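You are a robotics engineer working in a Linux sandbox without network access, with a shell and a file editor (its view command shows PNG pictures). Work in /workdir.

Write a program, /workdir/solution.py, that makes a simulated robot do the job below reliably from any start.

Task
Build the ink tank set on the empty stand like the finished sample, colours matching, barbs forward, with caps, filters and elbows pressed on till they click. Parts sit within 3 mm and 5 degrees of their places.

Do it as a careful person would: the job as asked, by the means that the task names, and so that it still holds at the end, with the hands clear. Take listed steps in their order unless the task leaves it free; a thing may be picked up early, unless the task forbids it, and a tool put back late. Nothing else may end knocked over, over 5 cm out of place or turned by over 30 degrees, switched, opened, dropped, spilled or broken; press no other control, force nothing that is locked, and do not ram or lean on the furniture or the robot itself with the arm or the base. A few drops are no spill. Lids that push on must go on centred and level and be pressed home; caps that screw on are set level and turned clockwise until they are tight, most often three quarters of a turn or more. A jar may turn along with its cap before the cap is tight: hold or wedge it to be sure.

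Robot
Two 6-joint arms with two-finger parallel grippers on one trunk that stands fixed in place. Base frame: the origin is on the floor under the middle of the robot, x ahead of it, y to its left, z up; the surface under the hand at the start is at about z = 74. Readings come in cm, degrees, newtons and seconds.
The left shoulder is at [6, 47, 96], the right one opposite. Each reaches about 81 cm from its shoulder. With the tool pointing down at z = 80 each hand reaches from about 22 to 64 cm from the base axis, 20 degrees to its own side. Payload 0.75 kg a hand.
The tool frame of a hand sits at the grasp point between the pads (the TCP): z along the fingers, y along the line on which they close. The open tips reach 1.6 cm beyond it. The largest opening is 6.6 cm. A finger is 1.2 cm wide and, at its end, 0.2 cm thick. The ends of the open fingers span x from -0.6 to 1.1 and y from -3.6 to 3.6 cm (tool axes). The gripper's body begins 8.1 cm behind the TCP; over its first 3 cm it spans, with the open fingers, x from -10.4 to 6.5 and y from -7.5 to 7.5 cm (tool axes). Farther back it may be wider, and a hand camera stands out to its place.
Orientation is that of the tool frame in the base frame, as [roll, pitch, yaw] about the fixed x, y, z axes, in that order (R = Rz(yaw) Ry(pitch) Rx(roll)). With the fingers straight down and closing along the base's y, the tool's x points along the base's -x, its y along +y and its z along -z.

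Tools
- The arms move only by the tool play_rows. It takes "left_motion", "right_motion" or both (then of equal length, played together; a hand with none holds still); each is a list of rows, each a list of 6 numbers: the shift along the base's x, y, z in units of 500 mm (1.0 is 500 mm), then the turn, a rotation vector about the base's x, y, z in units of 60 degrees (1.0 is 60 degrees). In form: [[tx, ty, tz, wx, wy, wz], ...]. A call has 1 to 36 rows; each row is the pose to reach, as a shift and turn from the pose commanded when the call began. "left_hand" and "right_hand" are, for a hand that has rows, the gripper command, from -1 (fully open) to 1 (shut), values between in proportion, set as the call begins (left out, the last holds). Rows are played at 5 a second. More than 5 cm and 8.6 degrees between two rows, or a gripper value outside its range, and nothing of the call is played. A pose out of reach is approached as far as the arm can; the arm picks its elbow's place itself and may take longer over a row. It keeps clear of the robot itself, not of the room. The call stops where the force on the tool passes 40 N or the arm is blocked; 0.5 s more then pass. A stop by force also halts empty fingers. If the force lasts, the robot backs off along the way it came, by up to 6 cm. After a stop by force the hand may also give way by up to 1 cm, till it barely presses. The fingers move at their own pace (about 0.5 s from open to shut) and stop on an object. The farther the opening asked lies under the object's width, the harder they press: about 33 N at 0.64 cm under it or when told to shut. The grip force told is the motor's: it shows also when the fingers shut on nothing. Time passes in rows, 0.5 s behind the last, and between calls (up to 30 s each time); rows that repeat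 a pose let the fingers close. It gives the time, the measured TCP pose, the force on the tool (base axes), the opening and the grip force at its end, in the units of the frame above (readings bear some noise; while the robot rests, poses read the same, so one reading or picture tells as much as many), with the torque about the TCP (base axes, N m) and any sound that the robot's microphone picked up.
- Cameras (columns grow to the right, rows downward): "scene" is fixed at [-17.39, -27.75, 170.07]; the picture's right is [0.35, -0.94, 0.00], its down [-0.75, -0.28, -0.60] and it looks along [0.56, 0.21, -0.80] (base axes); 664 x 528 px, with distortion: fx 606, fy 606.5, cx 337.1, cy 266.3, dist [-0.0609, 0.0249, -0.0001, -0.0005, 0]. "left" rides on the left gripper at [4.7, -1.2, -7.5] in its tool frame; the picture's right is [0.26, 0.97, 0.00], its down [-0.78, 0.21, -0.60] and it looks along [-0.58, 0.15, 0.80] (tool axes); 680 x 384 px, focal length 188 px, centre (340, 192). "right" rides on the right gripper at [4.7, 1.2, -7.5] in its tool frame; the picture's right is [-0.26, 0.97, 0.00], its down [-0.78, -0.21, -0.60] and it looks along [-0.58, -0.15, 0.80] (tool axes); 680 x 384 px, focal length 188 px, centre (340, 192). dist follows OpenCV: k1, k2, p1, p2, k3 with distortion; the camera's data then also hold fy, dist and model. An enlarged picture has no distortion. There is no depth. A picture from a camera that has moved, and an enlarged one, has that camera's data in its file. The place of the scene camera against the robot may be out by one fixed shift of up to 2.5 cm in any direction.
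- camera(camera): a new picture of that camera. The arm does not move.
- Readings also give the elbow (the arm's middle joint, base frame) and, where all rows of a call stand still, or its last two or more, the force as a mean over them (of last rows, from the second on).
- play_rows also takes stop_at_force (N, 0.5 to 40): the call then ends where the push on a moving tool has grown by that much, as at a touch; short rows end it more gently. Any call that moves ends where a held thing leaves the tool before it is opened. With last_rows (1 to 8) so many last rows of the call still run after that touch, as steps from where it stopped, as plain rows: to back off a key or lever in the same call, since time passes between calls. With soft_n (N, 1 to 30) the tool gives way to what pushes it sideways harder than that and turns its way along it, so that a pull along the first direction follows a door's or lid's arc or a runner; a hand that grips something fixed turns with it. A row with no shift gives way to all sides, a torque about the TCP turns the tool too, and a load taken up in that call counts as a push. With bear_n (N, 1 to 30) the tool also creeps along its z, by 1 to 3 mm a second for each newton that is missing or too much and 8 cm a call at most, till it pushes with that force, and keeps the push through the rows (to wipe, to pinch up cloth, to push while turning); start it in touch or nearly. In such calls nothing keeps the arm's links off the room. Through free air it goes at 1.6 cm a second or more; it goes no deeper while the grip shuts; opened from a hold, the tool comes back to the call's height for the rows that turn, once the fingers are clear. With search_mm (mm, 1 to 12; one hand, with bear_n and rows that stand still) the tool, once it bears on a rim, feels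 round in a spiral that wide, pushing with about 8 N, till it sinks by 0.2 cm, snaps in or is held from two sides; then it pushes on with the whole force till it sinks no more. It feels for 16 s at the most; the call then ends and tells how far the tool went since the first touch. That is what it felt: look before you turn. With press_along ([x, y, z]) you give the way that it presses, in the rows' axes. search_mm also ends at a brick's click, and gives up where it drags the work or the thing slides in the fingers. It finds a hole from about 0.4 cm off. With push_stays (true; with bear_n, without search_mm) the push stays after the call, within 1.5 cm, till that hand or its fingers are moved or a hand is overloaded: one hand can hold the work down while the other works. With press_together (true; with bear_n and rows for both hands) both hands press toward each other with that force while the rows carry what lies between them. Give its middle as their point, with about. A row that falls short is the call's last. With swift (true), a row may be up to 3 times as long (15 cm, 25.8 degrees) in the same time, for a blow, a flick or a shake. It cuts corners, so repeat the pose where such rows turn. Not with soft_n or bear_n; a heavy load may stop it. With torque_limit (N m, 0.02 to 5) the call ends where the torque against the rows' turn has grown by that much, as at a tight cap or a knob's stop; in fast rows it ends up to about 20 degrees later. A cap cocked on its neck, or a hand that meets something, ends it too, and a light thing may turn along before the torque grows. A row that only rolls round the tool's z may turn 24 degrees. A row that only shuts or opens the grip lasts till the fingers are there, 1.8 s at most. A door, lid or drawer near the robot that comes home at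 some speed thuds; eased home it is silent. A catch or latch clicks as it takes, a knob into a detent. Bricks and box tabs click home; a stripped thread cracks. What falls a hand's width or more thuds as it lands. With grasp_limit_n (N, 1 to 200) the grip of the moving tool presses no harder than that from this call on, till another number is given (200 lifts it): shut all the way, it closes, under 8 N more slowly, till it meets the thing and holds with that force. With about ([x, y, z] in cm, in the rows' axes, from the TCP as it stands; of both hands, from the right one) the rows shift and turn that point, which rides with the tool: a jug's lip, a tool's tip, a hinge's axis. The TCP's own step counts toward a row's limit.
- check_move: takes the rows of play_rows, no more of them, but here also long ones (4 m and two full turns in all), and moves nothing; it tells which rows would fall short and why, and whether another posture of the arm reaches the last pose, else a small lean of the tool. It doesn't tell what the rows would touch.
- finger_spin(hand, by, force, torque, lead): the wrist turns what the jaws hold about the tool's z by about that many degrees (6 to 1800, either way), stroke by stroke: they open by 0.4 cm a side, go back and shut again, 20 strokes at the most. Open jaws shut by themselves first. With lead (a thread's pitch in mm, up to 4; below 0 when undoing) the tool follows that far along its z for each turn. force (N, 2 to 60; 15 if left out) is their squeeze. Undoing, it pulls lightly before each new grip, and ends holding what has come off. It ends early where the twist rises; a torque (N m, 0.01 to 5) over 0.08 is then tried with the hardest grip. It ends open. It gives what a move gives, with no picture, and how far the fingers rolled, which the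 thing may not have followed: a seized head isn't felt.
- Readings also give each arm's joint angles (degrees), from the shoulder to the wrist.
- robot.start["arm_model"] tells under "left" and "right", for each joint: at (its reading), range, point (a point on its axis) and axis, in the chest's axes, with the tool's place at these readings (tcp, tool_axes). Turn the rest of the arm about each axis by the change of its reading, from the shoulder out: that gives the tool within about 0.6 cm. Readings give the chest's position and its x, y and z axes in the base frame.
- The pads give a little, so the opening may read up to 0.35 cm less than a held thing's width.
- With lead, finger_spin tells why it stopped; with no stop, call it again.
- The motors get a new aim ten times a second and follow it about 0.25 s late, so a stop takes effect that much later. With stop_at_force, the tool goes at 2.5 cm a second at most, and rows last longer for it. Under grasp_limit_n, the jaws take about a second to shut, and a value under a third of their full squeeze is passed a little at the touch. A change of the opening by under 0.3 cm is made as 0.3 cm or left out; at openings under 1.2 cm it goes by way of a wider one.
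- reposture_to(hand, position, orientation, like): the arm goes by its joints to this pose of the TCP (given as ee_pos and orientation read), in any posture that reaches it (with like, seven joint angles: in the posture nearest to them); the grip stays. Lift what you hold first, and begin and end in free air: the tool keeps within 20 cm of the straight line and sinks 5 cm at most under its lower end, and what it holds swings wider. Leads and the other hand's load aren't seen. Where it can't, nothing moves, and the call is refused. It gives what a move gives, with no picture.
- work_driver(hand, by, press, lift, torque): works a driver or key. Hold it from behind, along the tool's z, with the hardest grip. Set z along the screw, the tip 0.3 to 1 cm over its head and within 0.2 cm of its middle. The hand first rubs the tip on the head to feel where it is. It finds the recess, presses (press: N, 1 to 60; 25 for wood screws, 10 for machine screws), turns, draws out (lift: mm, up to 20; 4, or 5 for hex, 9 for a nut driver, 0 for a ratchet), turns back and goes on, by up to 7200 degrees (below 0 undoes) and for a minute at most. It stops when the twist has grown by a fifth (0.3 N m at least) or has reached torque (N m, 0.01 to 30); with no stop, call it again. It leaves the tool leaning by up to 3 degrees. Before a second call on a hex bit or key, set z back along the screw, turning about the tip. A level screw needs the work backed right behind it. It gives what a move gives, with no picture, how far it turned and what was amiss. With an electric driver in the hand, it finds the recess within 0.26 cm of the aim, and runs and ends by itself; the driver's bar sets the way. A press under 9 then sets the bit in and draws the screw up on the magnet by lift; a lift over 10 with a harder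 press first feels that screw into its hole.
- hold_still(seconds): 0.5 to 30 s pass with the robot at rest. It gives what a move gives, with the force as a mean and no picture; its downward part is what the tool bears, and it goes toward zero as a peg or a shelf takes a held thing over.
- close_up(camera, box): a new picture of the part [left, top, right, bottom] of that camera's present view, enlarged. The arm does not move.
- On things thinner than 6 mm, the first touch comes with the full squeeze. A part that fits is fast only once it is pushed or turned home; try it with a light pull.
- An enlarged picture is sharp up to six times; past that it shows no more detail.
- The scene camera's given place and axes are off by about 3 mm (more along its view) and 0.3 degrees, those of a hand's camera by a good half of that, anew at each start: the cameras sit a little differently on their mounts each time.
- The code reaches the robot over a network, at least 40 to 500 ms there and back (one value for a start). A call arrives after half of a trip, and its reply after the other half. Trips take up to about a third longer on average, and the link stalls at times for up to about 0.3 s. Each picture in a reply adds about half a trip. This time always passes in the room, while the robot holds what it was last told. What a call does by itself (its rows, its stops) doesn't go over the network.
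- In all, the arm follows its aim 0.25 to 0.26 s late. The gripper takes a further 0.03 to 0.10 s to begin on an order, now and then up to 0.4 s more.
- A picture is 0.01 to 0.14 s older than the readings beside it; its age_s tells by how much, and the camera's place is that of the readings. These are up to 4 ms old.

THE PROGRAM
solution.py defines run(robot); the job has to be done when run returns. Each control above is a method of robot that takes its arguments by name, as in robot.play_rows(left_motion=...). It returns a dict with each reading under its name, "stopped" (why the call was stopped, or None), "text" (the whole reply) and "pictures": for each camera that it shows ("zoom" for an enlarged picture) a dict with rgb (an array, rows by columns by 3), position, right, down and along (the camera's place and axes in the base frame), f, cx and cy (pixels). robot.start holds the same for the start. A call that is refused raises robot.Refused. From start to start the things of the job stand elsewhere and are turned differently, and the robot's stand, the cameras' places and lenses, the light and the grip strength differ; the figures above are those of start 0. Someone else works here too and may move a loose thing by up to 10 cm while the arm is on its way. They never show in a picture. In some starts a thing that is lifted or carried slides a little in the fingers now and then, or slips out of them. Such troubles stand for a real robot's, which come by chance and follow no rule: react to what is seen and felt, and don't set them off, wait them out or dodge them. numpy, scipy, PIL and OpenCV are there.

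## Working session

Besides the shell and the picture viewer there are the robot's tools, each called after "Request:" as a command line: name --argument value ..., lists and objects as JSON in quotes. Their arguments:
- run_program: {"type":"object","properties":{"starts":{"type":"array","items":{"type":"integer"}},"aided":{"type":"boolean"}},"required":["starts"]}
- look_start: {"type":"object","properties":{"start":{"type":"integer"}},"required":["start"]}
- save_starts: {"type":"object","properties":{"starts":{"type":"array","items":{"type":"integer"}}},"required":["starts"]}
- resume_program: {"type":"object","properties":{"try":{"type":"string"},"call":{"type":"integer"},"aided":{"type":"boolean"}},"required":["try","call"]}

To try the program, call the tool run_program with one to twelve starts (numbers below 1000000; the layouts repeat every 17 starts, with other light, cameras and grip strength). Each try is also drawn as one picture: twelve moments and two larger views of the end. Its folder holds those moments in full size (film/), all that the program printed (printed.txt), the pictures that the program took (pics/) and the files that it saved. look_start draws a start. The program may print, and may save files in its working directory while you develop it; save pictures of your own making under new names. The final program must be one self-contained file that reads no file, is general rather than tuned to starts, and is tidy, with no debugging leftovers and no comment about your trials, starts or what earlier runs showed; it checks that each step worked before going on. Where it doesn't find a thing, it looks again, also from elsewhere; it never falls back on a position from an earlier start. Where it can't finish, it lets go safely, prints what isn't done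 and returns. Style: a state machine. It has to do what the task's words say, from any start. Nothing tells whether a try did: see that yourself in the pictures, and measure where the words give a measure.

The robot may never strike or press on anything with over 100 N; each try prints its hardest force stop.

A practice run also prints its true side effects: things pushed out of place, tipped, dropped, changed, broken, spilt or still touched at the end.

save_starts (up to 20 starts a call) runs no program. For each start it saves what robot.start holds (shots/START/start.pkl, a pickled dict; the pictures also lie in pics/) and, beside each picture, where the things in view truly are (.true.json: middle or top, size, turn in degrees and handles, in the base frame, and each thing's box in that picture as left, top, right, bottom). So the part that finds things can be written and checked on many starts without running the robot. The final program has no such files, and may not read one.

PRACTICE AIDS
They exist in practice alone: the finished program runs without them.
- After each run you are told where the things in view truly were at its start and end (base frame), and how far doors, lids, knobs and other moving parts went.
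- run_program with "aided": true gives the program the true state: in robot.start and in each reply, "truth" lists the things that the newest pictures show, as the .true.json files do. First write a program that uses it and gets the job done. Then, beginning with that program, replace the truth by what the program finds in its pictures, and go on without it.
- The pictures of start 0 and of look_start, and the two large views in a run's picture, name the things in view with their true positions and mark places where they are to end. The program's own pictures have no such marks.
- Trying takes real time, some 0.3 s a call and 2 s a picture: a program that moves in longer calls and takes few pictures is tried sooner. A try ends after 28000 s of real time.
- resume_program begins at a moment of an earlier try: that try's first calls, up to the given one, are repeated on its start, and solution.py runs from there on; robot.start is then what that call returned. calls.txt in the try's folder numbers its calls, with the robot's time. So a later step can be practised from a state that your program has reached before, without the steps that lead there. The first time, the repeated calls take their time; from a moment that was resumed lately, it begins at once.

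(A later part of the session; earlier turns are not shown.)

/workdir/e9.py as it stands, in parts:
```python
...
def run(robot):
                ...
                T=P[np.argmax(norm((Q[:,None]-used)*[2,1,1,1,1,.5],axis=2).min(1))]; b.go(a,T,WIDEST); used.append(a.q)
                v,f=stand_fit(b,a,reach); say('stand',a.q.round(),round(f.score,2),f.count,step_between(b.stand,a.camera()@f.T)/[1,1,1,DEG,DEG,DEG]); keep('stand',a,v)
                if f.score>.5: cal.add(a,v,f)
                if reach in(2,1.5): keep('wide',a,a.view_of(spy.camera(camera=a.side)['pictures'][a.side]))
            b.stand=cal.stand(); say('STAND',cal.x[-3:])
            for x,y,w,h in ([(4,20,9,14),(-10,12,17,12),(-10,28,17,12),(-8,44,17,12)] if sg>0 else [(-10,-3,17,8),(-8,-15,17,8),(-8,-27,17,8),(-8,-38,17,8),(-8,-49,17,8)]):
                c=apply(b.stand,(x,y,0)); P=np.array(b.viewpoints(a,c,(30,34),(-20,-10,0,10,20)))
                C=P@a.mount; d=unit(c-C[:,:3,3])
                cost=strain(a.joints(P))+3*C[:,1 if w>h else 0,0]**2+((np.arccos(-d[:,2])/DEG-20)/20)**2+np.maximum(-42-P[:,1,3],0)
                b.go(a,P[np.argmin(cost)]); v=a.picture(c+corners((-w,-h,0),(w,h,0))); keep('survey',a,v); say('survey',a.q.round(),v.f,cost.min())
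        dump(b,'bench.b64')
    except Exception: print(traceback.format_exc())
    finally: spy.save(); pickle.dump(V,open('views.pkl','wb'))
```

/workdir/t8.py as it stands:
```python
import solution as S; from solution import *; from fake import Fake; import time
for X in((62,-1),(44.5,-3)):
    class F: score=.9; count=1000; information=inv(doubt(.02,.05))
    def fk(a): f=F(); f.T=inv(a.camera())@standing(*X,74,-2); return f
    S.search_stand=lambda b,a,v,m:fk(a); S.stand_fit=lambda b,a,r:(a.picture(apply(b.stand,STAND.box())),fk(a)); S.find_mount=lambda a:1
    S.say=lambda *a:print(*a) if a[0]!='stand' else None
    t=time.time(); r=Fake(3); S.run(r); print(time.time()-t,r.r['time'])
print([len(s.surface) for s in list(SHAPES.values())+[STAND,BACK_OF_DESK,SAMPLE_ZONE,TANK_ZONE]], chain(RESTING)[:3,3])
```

```bash
cd /workdir && sed -i 's/+np.maximum(-42-P\[:,1,3\],0)/+np.maximum(-42-P[:,1,3],0)+abs(a.joints(P)-a.q).max(1)\/250/' e9.py && cat lib.py spy.py e9.py > solution.py && python3 t8.py | tail -4; rm -f log.pkl views.pkl bench.b64 say.txt
```

```text
survey [ 31.  -8. 114. -10.  79. 113.] 187.6 0.08358278865423711
survey [ 27. -13. 123. -20.  77. 112.] 187.6 0.37397015643582526
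0.7959465980529785 74.49999999999999
[246, 270, 198, 259, 239, 444, 2276, 474, 1440] [25.38  0.   10.24]
```

Request:
run_program --starts '[0,1,2,3,4,5,6,7,8,9,10,11]' --aided true

```text
start 0: the program ran to its end; ended at 100 s after 56 calls; force stops 0; side effects: none; picture: runs/013_start0/film.png
truly, at the start (base frame, cm): tank cover plate middle [46.0, -17.0, 75.1], turned 0.0 degrees; black square tank middle [47.9, 36.8, 78.8], turned -159.0 degrees; blue square tank middle [42.3, 3.2, 78.8], turned 171.0 degrees; red square tank middle [49.5, 14.0, 78.8], turned -147.0 degrees; yellow square tank middle [40.5, 41.3, 78.8], turned -179.0 degrees; black filler cap middle [32.7, -27.3, 74.8], turned 151.0 degrees; white disc filter middle [49.2, -26.7, 75.3], turned -170.0 degrees; black outlet elbow middle [33.9, -16.3, 75.0], turned -66.0 degrees; blue filler cap middle [54.1, -42.3, 74.8], turned -66.0 degrees; white disc filter middle [33.5, -11.6, 75.3], turned -168.0 degrees; blue outlet elbow middle [42.4, -25.1, 75.0], turned -13.0 degrees; red filler cap middle [39.6, -3.2, 74.8], turned 93.0 degrees; white disc filter middle [55.8, -47.6, 75.3], turned 154.0 degrees; red outlet elbow middle [37.4, -28.9, 74.6], turned 173.0 degrees; yellow filler cap middle [33.7, -32.7, 74.8], turned -145.0 degrees; white disc filter middle [37.8, -23.2, 75.3], turned -141.0 degrees
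truly, at the end (base frame, cm): tank cover plate middle [46.0, -17.0, 75.1], turned 0.0 degrees; black square tank middle [47.9, 36.8, 78.8], turned -159.0 degrees; blue square tank middle [42.3, 3.2, 78.8], turned 171.0 degrees; red square tank middle [49.5, 14.0, 78.8], turned -147.0 degrees; yellow square tank middle [40.5, 41.3, 78.8], turned -179.0 degrees; black filler cap middle [32.7, -27.3, 74.8], turned 151.0 degrees; white disc filter middle [49.2, -26.7, 75.3], turned -170.0 degrees; black outlet elbow middle [33.9, -16.3, 75.0], turned -66.0 degrees; blue filler cap middle [54.1, -42.3, 74.8], turned -66.0 degrees; white disc filter middle [33.5, -11.6, 75.3], turned -168.0 degrees; blue outlet elbow middle [42.4, -25.1, 75.0], turned -13.0 degrees; red filler cap middle [39.6, -3.2, 74.8], turned 93.0 degrees; white disc filter middle [55.8, -47.6, 75.3], turned 154.0 degrees; red outlet elbow middle [37.4, -28.9, 74.6], turned 173.0 degrees; yellow filler cap middle [33.7, -32.7, 74.8], turned -145.0 degrees; white disc filter middle [37.8, -23.2, 75.3], turned -141.0 degrees

start 1: the program ran to its end; ended at 105 s after 56 calls; force stops 0; side effects: none; picture: runs/013_start1/film.png
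truly, at the start (base frame, cm): tank cover plate middle [39.1, -0.5, 75.1], turned 17.0 degrees; black square tank middle [39.6, 27.6, 78.8], turned 147.0 degrees; blue square tank middle [42.0, 46.3, 78.8], turned -50.0 degrees; red square tank middle [55.1, 38.4, 78.8], turned -66.0 degrees; yellow square tank middle [40.3, 10.6, 78.8], turned 159.0 degrees; black filler cap middle [37.6, -16.7, 74.8], turned 158.0 degrees; white disc filter middle [39.6, -22.0, 75.3], turned 27.0 degrees; black outlet elbow middle [54.4, -45.9, 75.0], turned -179.0 degrees; blue filler cap middle [36.8, -32.0, 75.4], turned 9.0 degrees; white disc filter middle [42.1, -15.3, 75.3], turned -134.0 degrees; blue outlet elbow middle [50.8, -10.1, 75.0], turned -86.0 degrees; red filler cap middle [31.0, -16.1, 74.8], turned 45.0 degrees; white disc filter middle [52.9, -13.6, 75.3], turned -58.0 degrees; red outlet elbow middle [37.2, -9.1, 75.0], turned -36.0 degrees; yellow filler cap middle [51.7, -17.5, 74.8], turned 121.0 degrees; white disc filter middle [43.5, -10.4, 75.3], turned 48.0 degrees
truly, at the end (base frame, cm): tank cover plate middle [39.1, -0.5, 75.1], turned 17.0 degrees; black square tank middle [39.6, 27.6, 78.8], turned 147.0 degrees; blue square tank middle [42.0, 46.3, 78.8], turned -50.0 degrees; red square tank middle [55.1, 38.4, 78.8], turned -66.0 degrees; yellow square tank middle [40.3, 10.6, 78.8], turned 159.0 degrees; black filler cap middle [37.6, -16.7, 74.8], turned 158.0 degrees; white disc filter middle [39.6, -22.0, 75.3], turned 27.0 degrees; black outlet elbow middle [54.4, -45.9, 75.0], turned -179.0 degrees; blue filler cap middle [36.8, -32.0, 75.4], turned 9.0 degrees; white disc filter middle [42.1, -15.3, 75.3], turned -134.0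 degrees; blue outlet elbow middle [50.8, -10.1, 75.0], turned -86.0 degrees; red filler cap middle [31.0, -16.1, 74.8], turned 45.0 degrees; white disc filter middle [52.9, -13.6, 75.3], turned -58.0 degrees; red outlet elbow middle [37.2, -9.1, 75.0], turned -36.0 degrees; yellow filler cap middle [51.7, -17.5, 74.8], turned 121.0 degrees; white disc filter middle [43.5, -10.4, 75.3], turned 48.0 degrees

start 2: the program ran to its end; ended at 85 s after 56 calls; force stops 0; side effects: none; picture: runs/013_start2/film.png
truly, at the start (base frame, cm): tank cover plate middle [36.5, 18.7, 75.1], turned -26.0 degrees; black square tank middle [28.5, 38.4, 78.8], turned -26.0 degrees; blue square tank middle [40.2, 29.6, 78.8], turned 49.0 degrees; red square tank middle [36.4, 5.7, 78.8], turned 64.0 degrees; black filler cap middle [42.4, -12.2, 74.8], turned 20.0 degrees; white disc filter middle [36.1, -11.4, 75.3], turned -9.0 degrees; black outlet elbow middle [39.7, -30.3, 75.6], turned 44.0 degrees; blue filler cap middle [26.1, -44.8, 74.8], turned -21.0 degrees; white disc filter middle [36.7, -5.6, 75.3], turned -129.0 degrees; blue outlet elbow middle [49.7, -36.6, 75.6], turned 123.0 degrees; red filler cap middle [28.9, -31.6, 74.8], turned 50.0 degrees; white disc filter middle [47.4, -22.6, 75.3], turned 99.0 degrees; red outlet elbow middle [34.2, -18.6, 75.0], turned 105.0 degrees; yellow filler cap middle [29.9, -43.2, 74.8], turned -89.0 degrees; white disc filter middle [48.0, -18.8, 75.3], turned 64.0 degrees; yellow outlet elbow middle [40.2, -21.7, 75.0], turned -143.0 degrees
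truly, at the end (base frame, cm): tank cover plate middle [36.5, 18.7, 75.1], turned -26.0 degrees; black square tank middle [28.5, 38.4, 78.8], turned -26.0 degrees; blue square tank middle [40.2, 29.6, 78.8], turned 49.0 degrees; red square tank middle [36.4, 5.7, 78.8], turned 64.0 degrees; yellow square tank middle [48.0, 47.4, 78.8], turned 77.0 degrees; black filler cap middle [42.4, -12.2, 74.8], turned 20.0 degrees; white disc filter middle [36.1, -11.4, 75.3], turned -9.0 degrees; black outlet elbow middle [39.7, -30.3, 75.6], turned 44.0 degrees; blue filler cap middle [26.1, -44.8, 74.8], turned -21.0 degrees; white disc filter middle [36.7, -5.6, 75.3], turned -129.0 degrees; blue outlet elbow middle [49.7, -36.6, 75.6], turned 123.0 degrees; red filler cap middle [28.9, -31.6, 74.8], turned 50.0 degrees; white disc filter middle [47.4, -22.6, 75.3], turned 99.0 degrees; red outlet elbow middle [34.2, -18.6, 75.0], turned 105.0 degrees; yellow filler cap middle [29.9, -43.2, 74.8], turned -89.0 degrees; white disc filter middle [48.0, -18.8, 75.3], turned 64.0 degrees

start 3: the program ran to its end; ended at 81 s after 56 calls; force stops 0; side effects: none; picture: runs/013_start3/film.png
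truly, at the start (base frame, cm): tank cover plate middle [45.0, 2.6, 75.1], turned -75.0 degrees; black square tank middle [41.0, 16.8, 78.8], turned -29.0 degrees; blue square tank middle [41.7, 31.3, 78.8], turned -145.0 degrees; red square tank middle [41.3, 42.2, 78.8], turned 3.0 degrees; yellow square tank middle [56.2, 39.8, 78.8], turned -45.0 degrees; black filler cap middle [37.6, -35.0, 74.8], turned 145.0 degrees; white disc filter middle [45.7, -8.9, 75.3], turned -107.0 degrees; black outlet elbow middle [49.2, -14.4, 75.0], turned -25.0 degrees; blue filler cap middle [39.9, -18.4, 74.8], turned -77.0 degrees; white disc filter middle [58.6, -11.3, 75.3], turned 9.0 degrees; blue outlet elbow middle [42.0, -45.6, 75.0], turned 92.0 degrees; red filler cap middle [51.5, -30.2, 75.4], turned 89.0 degrees; white disc filter middle [37.6, -38.7, 75.3], turned -90.0 degrees; red outlet elbow middle [53.1, -9.3, 75.0], turned 119.0 degrees; yellow filler cap middle [54.9, -31.0, 75.4], turned -70.0 degrees; white disc filter middle [52.0, -19.1, 75.3], turned -77.0 degrees
truly, at the end (base frame, cm): tank cover plate middle [45.0, 2.6, 75.1], turned -75.0 degrees; black square tank middle [41.0, 16.8, 78.8], turned -29.0 degrees; blue square tank middle [41.7, 31.3, 78.8], turned -145.0 degrees; red square tank middle [41.3, 42.2, 78.8], turned 3.0 degrees; yellow square tank middle [56.2, 39.8, 78.8], turned -45.0 degrees; black filler cap middle [37.6, -35.0, 74.8], turned 145.0 degrees; white disc filter middle [45.7, -8.9, 75.3], turned -107.0 degrees; black outlet elbow middle [49.2, -14.4, 75.0], turned -25.0 degrees; blue filler cap middle [39.9, -18.4, 74.8], turned -77.0 degrees; white disc filter middle [58.6, -11.3, 75.3], turned 9.0 degrees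; blue outlet elbow middle [42.0, -45.6, 75.0], turned 92.0 degrees; red filler cap middle [51.5, -30.2, 75.4], turned 89.0 degrees; white disc filter middle [37.6, -38.7, 75.3], turned -90.0 degrees; red outlet elbow middle [53.1, -9.3, 75.0], turned 119.0 degrees; yellow filler cap middle [54.9, -31.0, 75.4], turned -70.0 degrees; white disc filter middle [52.0, -19.1, 75.3], turned -77.0 degrees

start 4: the program ran to its end; ended at 105 s after 56 calls; force stops 0; side effects: none; picture: runs/013_start4/film.png
truly, at the start (base frame, cm): tank cover plate middle [31.4, 16.6, 75.1], turned 81.0 degrees; black square tank middle [36.6, 33.5, 78.8], turned 141.0 degrees; blue square tank middle [40.3, 23.2, 78.8], turned 22.0 degrees; red square tank middle [28.1, 41.7, 78.8], turned 77.0 degrees; yellow square tank middle [26.5, 34.7, 78.8], turned -117.0 degrees; black filler cap middle [24.7, -33.1, 74.8], turned 64.0 degrees; white disc filter middle [34.1, -6.3, 75.3], turned 173.0 degrees; black outlet elbow middle [33.6, -38.4, 75.6], turned 95.0 degrees; blue filler cap middle [26.1, -24.4, 74.8], turned 146.0 degrees; white disc filter middle [38.9, -51.9, 74.8], turned -140.0 degrees; blue outlet elbow middle [30.2, -38.8, 75.6], turned -23.0 degrees; red filler cap middle [27.6, 3.0, 74.8], turned 24.0 degrees; white disc filter middle [41.7, -21.7, 75.3], turned -170.0 degrees; red outlet elbow middle [34.7, -51.7, 75.0], turned -115.0 degrees; yellow filler cap middle [23.7, -49.9, 74.8], turned -173.0 degrees; white disc filter middle [31.4, -26.6, 75.3], turned -62.0 degrees
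truly, at the end (base frame, cm): tank cover plate middle [31.4, 16.6, 75.1], turned 81.0 degrees; black square tank middle [36.6, 33.5, 78.8], turned 141.0 degrees; blue square tank middle [40.3, 23.2, 78.8], turned 22.0 degrees; red square tank middle [28.1, 41.7, 78.8], turned 77.0 degrees; yellow square tank middle [26.5, 34.7, 78.8], turned -117.0 degrees; black filler cap middle [24.7, -33.1, 74.8], turned 64.0 degrees; white disc filter middle [34.1, -6.3, 75.3], turned 173.0 degrees; black outlet elbow middle [33.6, -38.4, 75.6], turned 95.0 degrees; blue filler cap middle [26.1, -24.4, 74.8], turned 146.0 degrees; white disc filter middle [38.9, -51.9, 74.8], turned -140.0 degrees; blue outlet elbow middle [30.2, -38.8, 75.6], turned -23.0 degrees; red filler cap middle [27.6, 3.0, 74.8], turned 24.0 degrees; white disc filter middle [41.7, -21.7, 75.3], turned -170.0 degrees; red outlet elbow middle [34.7, -51.7, 75.0], turned -115.0 degrees; yellow filler cap middle [23.7, -49.9, 74.8], turned -173.0 degrees; white disc filter middle [31.4, -26.6, 75.3], turned -62.0 degrees

start 5: the program ran to its end; ended at 96 s after 56 calls; force stops 0; side effects: none; picture: runs/013_start5/film.png
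truly, at the start (base frame, cm): tank cover plate middle [45.1, 5.6, 75.1], turned -82.0 degrees; black square tank middle [50.4, 44.3, 78.8], turned 17.0 degrees; blue square tank middle [52.4, 30.3, 78.8], turned 137.0 degrees; red square tank middle [43.5, 30.2, 78.8], turned -128.0 degrees; yellow square tank middle [52.6, 21.0, 78.8], turned -71.0 degrees; black filler cap middle [42.9, -19.5, 74.8], turned 138.0 degrees; white disc filter middle [38.1, -39.2, 75.3], turned 19.0 degrees; black outlet elbow middle [60.4, -44.5, 75.0], turned 53.0 degrees; blue filler cap middle [43.3, -43.8, 75.4], turned -38.0 degrees; white disc filter middle [38.6, -29.1, 75.3], turned 166.0 degrees; blue outlet elbow middle [51.9, -36.2, 75.6], turned -28.0 degrees; red filler cap middle [50.0, -22.4, 74.8], turned -25.0 degrees; white disc filter middle [60.6, -37.8, 75.3], turned -125.0 degrees; red outlet elbow middle [38.1, -25.5, 75.0], turned 81.0 degrees; yellow filler cap middle [54.3, -12.2, 74.8], turned -94.0 degrees; white disc filter middle [53.2, -47.5, 75.3], turned 108.0 degrees
truly, at the end (base frame, cm): tank cover plate middle [45.1, 5.6, 75.1], turned -82.0 degrees; black square tank middle [50.4, 44.3, 78.8], turned 17.0 degrees; blue square tank middle [52.4, 30.3, 78.8], turned 137.0 degrees; red square tank middle [43.5, 30.2, 78.8], turned -128.0 degrees; yellow square tank middle [52.6, 21.0, 78.8], turned -71.0 degrees; black filler cap middle [42.9, -19.5, 74.8], turned 138.0 degrees; white disc filter middle [38.1, -39.2, 75.3], turned 19.0 degrees; black outlet elbow middle [60.4, -44.5, 75.0], turned 53.0 degrees; blue filler cap middle [43.3, -43.8, 75.4], turned -38.0 degrees; blue outlet elbow middle [51.9, -36.2, 75.6], turned -28.0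 degrees; red filler cap middle [50.0, -22.4, 74.8], turned -25.0 degrees; white disc filter middle [60.6, -37.8, 75.3], turned -125.0 degrees; red outlet elbow middle [38.1, -25.5, 75.0], turned 81.0 degrees; yellow filler cap middle [54.3, -12.2, 74.8], turned -94.0 degrees; white disc filter middle [53.2, -47.5, 75.3], turned 108.0 degrees; yellow outlet elbow middle [43.3, -7.7, 75.0], turned 34.0 degrees

start 6: the program ran to its end; ended at 98 s after 56 calls; force stops 0; side effects: none; picture: runs/013_start6/film.png
truly, at the start (base frame, cm): tank cover plate middle [32.1, -4.8, 75.1], turned -93.0 degrees; black square tank middle [25.9, 26.4, 78.8], turned -97.0 degrees; blue square tank middle [37.7, 41.7, 78.8], turned 146.0 degrees; red square tank middle [29.1, 9.3, 78.8], turned 13.0 degrees; yellow square tank middle [38.0, 25.6, 78.8], turned 105.0 degrees; black filler cap middle [27.5, -16.4, 74.8], turned 171.0 degrees; white disc filter middle [44.4, -24.3, 75.3], turned 82.0 degrees; black outlet elbow middle [35.6, -20.2, 75.0], turned -140.0 degrees; blue filler cap middle [38.0, -43.2, 75.4], turned 47.0 degrees; white disc filter middle [43.9, -38.3, 75.3], turned -160.0 degrees; blue outlet elbow middle [21.9, -25.2, 75.0], turned 144.0 degrees; red filler cap middle [31.8, -16.0, 74.8], turned -171.0 degrees; white disc filter middle [45.8, -45.7, 75.3], turned 132.0 degrees; red outlet elbow middle [22.4, -36.2, 75.0], turned 167.0 degrees; yellow filler cap middle [41.7, -10.4, 74.8], turned -147.0 degrees; white disc filter middle [24.0, -21.1, 75.3], turned 6.0 degrees
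truly, at the end (base frame, cm): tank cover plate middle [32.1, -4.8, 75.1], turned -93.0 degrees; black square tank middle [25.9, 26.4, 78.8], turned -97.0 degrees; blue square tank middle [37.7, 41.7, 78.8], turned 146.0 degrees; red square tank middle [29.1, 9.3, 78.8], turned 13.0 degrees; yellow square tank middle [38.0, 25.6, 78.8], turned 105.0 degrees; black filler cap middle [27.5, -16.4, 74.8], turned 171.0 degrees; white disc filter middle [44.4, -24.3, 75.3], turned 82.0 degrees; black outlet elbow middle [35.6, -20.2, 75.0], turned -140.0 degrees; blue filler cap middle [38.0, -43.2, 75.4], turned 47.0 degrees; white disc filter middle [43.9, -38.3, 75.3], turned -160.0 degrees; blue outlet elbow middle [21.9, -25.2, 75.0], turned 144.0 degrees; red filler cap middle [31.8, -16.0, 74.8], turned -171.0 degrees; white disc filter middle [45.8, -45.7, 75.3], turned 132.0 degrees; red outlet elbow middle [22.4, -36.2, 75.0], turned 167.0 degrees; yellow filler cap middle [41.7, -10.4, 74.8], turned -147.0 degrees; white disc filter middle [24.0, -21.1, 75.3], turned 6.0 degrees

start 7: the program ran to its end; ended at 99 s after 56 calls; force stops 0; side effects: none; picture: runs/013_start7/film.png
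truly, at the start (base frame, cm): tank cover plate middle [40.1, -8.5, 75.1], turned 6.0 degrees; black square tank middle [40.9, 9.8, 78.8], turned 31.0 degrees; blue square tank middle [44.5, 1.9, 78.8], turned 22.0 degrees; red square tank middle [46.7, 39.1, 78.8], turned -16.0 degrees; yellow square tank middle [44.5, 47.0, 78.8], turned -172.0 degrees; black filler cap middle [55.5, -52.0, 74.8], turned 158.0 degrees; white disc filter middle [33.9, -27.6, 75.3], turned -133.0 degrees; black outlet elbow middle [34.1, -41.0, 75.0], turned 169.0 degrees; blue filler cap middle [44.4, -18.0, 74.8], turned 131.0 degrees; white disc filter middle [39.7, -18.4, 75.3], turned -101.0 degrees; blue outlet elbow middle [55.0, -24.8, 75.0], turned 21.0 degrees; red filler cap middle [37.9, -44.0, 75.4], turned 43.0 degrees; white disc filter middle [55.0, -19.7, 75.3], turned 43.0 degrees; red outlet elbow middle [53.7, -38.5, 75.0], turned 106.0 degrees; yellow filler cap middle [43.5, -25.2, 74.8], turned 128.0 degrees; white disc filter middle [45.2, -37.4, 75.9], turned -123.0 degrees
truly, at the end (base frame, cm): tank cover plate middle [40.1, -8.5, 75.1], turned 6.0 degrees; black square tank middle [40.9, 9.8, 78.8], turned 31.0 degrees; blue square tank middle [44.5, 1.9, 78.8], turned 22.0 degrees; red square tank middle [46.7, 39.1, 78.8], turned -16.0 degrees; yellow square tank middle [44.5, 47.0, 78.8], turned -172.0 degrees; black filler cap middle [55.5, -52.0, 74.8], turned 158.0 degrees; white disc filter middle [33.9, -27.6, 75.3], turned -133.0 degrees; black outlet elbow middle [34.1, -41.0, 75.0], turned 169.0 degrees; blue filler cap middle [44.4, -18.0, 74.8], turned 131.0 degrees; white disc filter middle [39.7, -18.4, 75.3], turned -101.0 degrees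; blue outlet elbow middle [55.0, -24.8, 75.0], turned 21.0 degrees; red filler cap middle [37.9, -44.0, 75.4], turned 43.0 degrees; white disc filter middle [55.0, -19.7, 75.3], turned 43.0 degrees; red outlet elbow middle [53.7, -38.5, 75.0], turned 106.0 degrees; yellow filler cap middle [43.5, -25.2, 74.8], turned 128.0 degrees; white disc filter middle [45.2, -37.4, 75.9], turned -123.0 degrees

start 8: the program ran to its end; ended at 84 s after 56 calls; force stops 0; side effects: none; picture: runs/013_start8/film.png
truly, at the start (base frame, cm): tank cover plate middle [29.7, -14.2, 75.1], turned -85.0 degrees; black square tank middle [40.7, 32.8, 78.8], turned 89.0 degrees; blue square tank middle [30.6, 5.9, 78.8], turned -23.0 degrees; red square tank middle [41.9, 18.4, 78.8], turned -110.0 degrees; yellow square tank middle [31.5, 17.2, 78.8], turned 68.0 degrees; black filler cap middle [42.9, -27.1, 75.4], turned 175.0 degrees; white disc filter middle [48.7, -12.5, 75.3], turned 172.0 degrees; black outlet elbow middle [50.3, -43.9, 75.0], turned -37.0 degrees; blue filler cap middle [35.5, -37.1, 75.4], turned -1.0 degrees; white disc filter middle [35.1, -29.4, 75.9], turned 26.0 degrees; blue outlet elbow middle [28.5, -43.8, 75.0], turned 12.0 degrees; red filler cap middle [39.8, 1.2, 74.8], turned -153.0 degrees; white disc filter middle [47.6, -17.8, 75.3], turned -1.0 degrees; red outlet elbow middle [42.1, -39.9, 75.6], turned 116.0 degrees; yellow filler cap middle [33.8, -3.3, 74.8], turned 93.0 degrees; white disc filter middle [39.8, -18.7, 75.3], turned -143.0 degrees
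truly, at the end (base frame, cm): tank cover plate middle [29.7, -14.2, 75.1], turned -85.0 degrees; black square tank middle [40.7, 32.8, 78.8], turned 89.0 degrees; blue square tank middle [30.6, 5.9, 78.8], turned -23.0 degrees; red square tank middle [41.9, 18.4, 78.8], turned -110.0 degrees; yellow square tank middle [31.5, 17.2, 78.8], turned 68.0 degrees; black filler cap middle [42.9, -27.1, 75.4], turned 175.0 degrees; white disc filter middle [48.7, -12.5, 75.3], turned 172.0 degrees; black outlet elbow middle [50.3, -43.9, 75.0], turned -37.0 degrees; blue filler cap middle [35.5, -37.1, 75.4], turned -1.0 degrees; white disc filter middle [35.1, -29.4, 75.9], turned 26.0 degrees; blue outlet elbow middle [28.5, -43.8, 75.0], turned 12.0 degrees; red filler cap middle [39.8, 1.2, 74.8], turned -153.0 degrees; white disc filter middle [47.6, -17.8, 75.3], turned -1.0 degrees; red outlet elbow middle [42.1, -39.9, 75.6], turned 116.0 degrees; yellow filler cap middle [33.8, -3.3, 74.8], turned 93.0 degrees; white disc filter middle [39.8, -18.7, 75.3], turned -143.0 degrees

start 9: the program ran to its end; ended at 94 s after 56 calls; force stops 0; side effects: none; picture: runs/013_start9/film.png
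truly, at the start (base frame, cm): tank cover plate middle [32.0, -10.7, 75.1], turned -76.0 degrees; black square tank middle [42.4, 22.9, 78.8], turned -173.0 degrees; blue square tank middle [35.3, 22.1, 78.8], turned 108.0 degrees; red square tank middle [35.7, 6.0, 78.8], turned -73.0 degrees; yellow square tank middle [31.4, 33.2, 78.8], turned 90.0 degrees; black filler cap middle [47.7, -33.7, 74.8], turned -57.0 degrees; white disc filter middle [48.5, -20.1, 75.3], turned 35.0 degrees; black outlet elbow middle [47.9, -46.5, 75.0], turned 81.0 degrees; blue filler cap middle [35.1, -22.1, 74.8], turned 75.0 degrees; white disc filter middle [41.0, -42.7, 75.9], turned -157.0 degrees; blue outlet elbow middle [49.6, -41.4, 75.0], turned -83.0 degrees; red filler cap middle [34.1, -43.1, 75.4], turned -107.0 degrees; white disc filter middle [27.1, -43.7, 75.3], turned 39.0 degrees; red outlet elbow middle [41.9, -11.9, 75.0], turned -32.0 degrees; yellow filler cap middle [26.2, -39.8, 74.8], turned 98.0 degrees; white disc filter middle [28.0, -30.6, 75.3], turned -151.0 degrees
truly, at the end (base frame, cm): tank cover plate middle [32.0, -10.7, 75.1], turned -76.0 degrees; black square tank middle [42.4, 22.9, 78.8], turned -173.0 degrees; blue square tank middle [35.3, 22.1, 78.8], turned 108.0 degrees; red square tank middle [35.7, 6.0, 78.8], turned -73.0 degrees; yellow square tank middle [31.4, 33.2, 78.8], turned 90.0 degrees; black filler cap middle [47.7, -33.7, 74.8], turned -57.0 degrees; white disc filter middle [48.5, -20.1, 75.3], turned 35.0 degrees; black outlet elbow middle [47.9, -46.5, 75.0], turned 81.0 degrees; blue filler cap middle [35.1, -22.1, 74.8], turned 75.0 degrees; white disc filter middle [41.0, -42.7, 75.9], turned -157.0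 degrees; blue outlet elbow middle [49.6, -41.4, 75.0], turned -83.0 degrees; red filler cap middle [34.1, -43.1, 75.4], turned -107.0 degrees; white disc filter middle [27.1, -43.7, 75.3], turned 39.0 degrees; red outlet elbow middle [41.9, -11.9, 75.0], turned -32.0 degrees; yellow filler cap middle [26.2, -39.8, 74.8], turned 98.0 degrees; white disc filter middle [28.0, -30.6, 75.3], turned -151.0 degrees

start 10: the program ran to its end; ended at 92 s after 56 calls; force stops 0; side effects: none; picture: runs/013_start10/film.png
truly, at the start (base frame, cm): tank cover plate middle [29.6, 3.9, 75.1], turned -111.0 degrees; black square tank middle [35.5, 21.5, 78.8], turned 39.0 degrees; blue square tank middle [27.5, 21.7, 78.8], turned 84.0 degrees; red square tank middle [40.5, 46.0, 78.8], turned -63.0 degrees; yellow square tank middle [30.2, 34.3, 78.8], turned 172.0 degrees; black filler cap middle [27.0, -29.1, 75.4], turned 21.0 degrees; white disc filter middle [41.7, -34.6, 75.3], turned -35.0 degrees; black outlet elbow middle [32.2, -12.4, 75.0], turned -42.0 degrees; blue filler cap middle [44.4, -16.3, 74.8], turned -20.0 degrees; white disc filter middle [37.9, -11.1, 75.3], turned -148.0 degrees; blue outlet elbow middle [25.2, -12.6, 75.0], turned -72.0 degrees; red filler cap middle [38.6, -17.1, 74.8], turned -146.0 degrees; white disc filter middle [43.0, -23.8, 75.3], turned 174.0 degrees; red outlet elbow middle [21.4, 1.1, 75.0], turned -154.0 degrees; yellow filler cap middle [29.3, -8.4, 74.8], turned 116.0 degrees; white disc filter middle [32.2, -34.9, 75.9], turned -13.0 degrees
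truly, at the end (base frame, cm): tank cover plate middle [29.6, 3.9, 75.1], turned -111.0 degrees; black square tank middle [35.5, 21.5, 78.8], turned 39.0 degrees; blue square tank middle [27.5, 21.7, 78.8], turned 84.0 degrees; red square tank middle [40.5, 46.0, 78.8], turned -63.0 degrees; yellow square tank middle [30.2, 34.3, 78.8], turned 172.0 degrees; black filler cap middle [27.0, -29.1, 75.4], turned 21.0 degrees; white disc filter middle [41.7, -34.6, 75.3], turned -35.0 degrees; black outlet elbow middle [32.2, -12.4, 75.0], turned -42.0 degrees; blue filler cap middle [44.4, -16.3, 74.8], turned -20.0 degrees; white disc filter middle [37.9, -11.1, 75.3], turned -148.0 degrees; blue outlet elbow middle [25.2, -12.6, 75.0], turned -72.0 degrees; red filler cap middle [38.6, -17.1, 74.8], turned -146.0 degrees; white disc filter middle [43.0, -23.8, 75.3], turned 174.0 degrees; red outlet elbow middle [21.4, 1.1, 75.0], turned -154.0 degrees; yellow filler cap middle [29.3, -8.4, 74.8], turned 116.0 degrees; white disc filter middle [32.2, -34.9, 75.9], turned -13.0 degrees

start 11: the program ran to its end; ended at 91 s after 56 calls; force stops 0; side effects: none; picture: runs/013_start11/film.png
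truly, at the start (base frame, cm): tank cover plate middle [35.8, -3.8, 75.1], turned -78.0 degrees; black square tank middle [43.1, 9.9, 78.8], turned -79.0 degrees; blue square tank middle [31.4, 27.0, 78.8], turned 103.0 degrees; red square tank middle [46.2, 27.4, 78.8], turned -36.0 degrees; yellow square tank middle [31.4, 15.7, 78.8], turned -56.0 degrees; black filler cap middle [40.7, -18.3, 74.8], turned -43.0 degrees; white disc filter middle [49.5, -51.8, 75.3], turned 105.0 degrees; black outlet elbow middle [27.9, -54.6, 75.0], turned 148.0 degrees; blue filler cap middle [33.7, -21.7, 74.8], turned 162.0 degrees; white disc filter middle [41.8, -52.0, 75.9], turned -73.0 degrees; blue outlet elbow middle [41.0, -56.7, 75.0], turned 94.0 degrees; red filler cap middle [47.9, -31.4, 74.8], turned 142.0 degrees; white disc filter middle [37.4, -28.6, 75.3], turned 105.0 degrees; red outlet elbow middle [48.3, -27.2, 75.0], turned -37.0 degrees; yellow filler cap middle [39.1, -23.3, 74.8], turned -121.0 degrees; white disc filter middle [48.0, -45.4, 75.3], turned -95.0 degrees
truly, at the end (base frame, cm): tank cover plate middle [35.8, -3.8, 75.1], turned -78.0 degrees; black square tank middle [43.1, 9.9, 78.8], turned -79.0 degrees; blue square tank middle [31.4, 27.0, 78.8], turned 103.0 degrees; red square tank middle [46.2, 27.4, 78.8], turned -36.0 degrees; yellow square tank middle [31.4, 15.7, 78.8], turned -56.0 degrees; black filler cap middle [40.7, -18.3, 74.8], turned -43.0 degrees; white disc filter middle [49.5, -51.8, 75.3], turned 105.0 degrees; black outlet elbow middle [27.9, -54.6, 75.0], turned 148.0 degrees; blue filler cap middle [33.7, -21.7, 74.8], turned 162.0 degrees; white disc filter middle [41.8, -52.0, 75.9], turned -73.0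 degrees; blue outlet elbow middle [41.0, -56.7, 75.0], turned 94.0 degrees; red filler cap middle [47.9, -31.4, 74.8], turned 142.0 degrees; white disc filter middle [37.4, -28.6, 75.3], turned 105.0 degrees; red outlet elbow middle [48.3, -27.2, 75.0], turned -37.0 degrees; yellow filler cap middle [39.1, -23.3, 74.8], turned -121.0 degrees; white disc filter middle [48.0, -45.4, 75.3], turned -95.0 degrees
```

```bash
cd /workdir; ls; wc -l src/*.py *.py
```

```text
dv.py
e5.py
e6.py
e7.py
e8.py
e9.py
fake.py
lib.py
mk.sh
mklib.sh
mont.py
old
pics
runs
shapecal.py
shots
solution.py
spy.py
src
start0
t7.py
t8.py
tmp
xlib.py
xp.py
   100 src/a_base.py
    63 src/b_kin.py
   135 src/c_shape.py
    99 src/d_models.py
   185 src/e_view.py
   131 src/f_arm.py
    40 src/g_cal.py
    92 src/h_bench.py
    43 src/i_sight.py
    63 dv.py
    39 e5.py
    22 e6.py
    15 e7.py
    23 e8.py
    31 e9.py
    17 fake.py
   888 lib.py
    12 mont.py
    52 shapecal.py
   971 solution.py
    52 spy.py
     7 t7.py
     8 t8.py
    34 xlib.py
    78 xp.py
  3200 total
```

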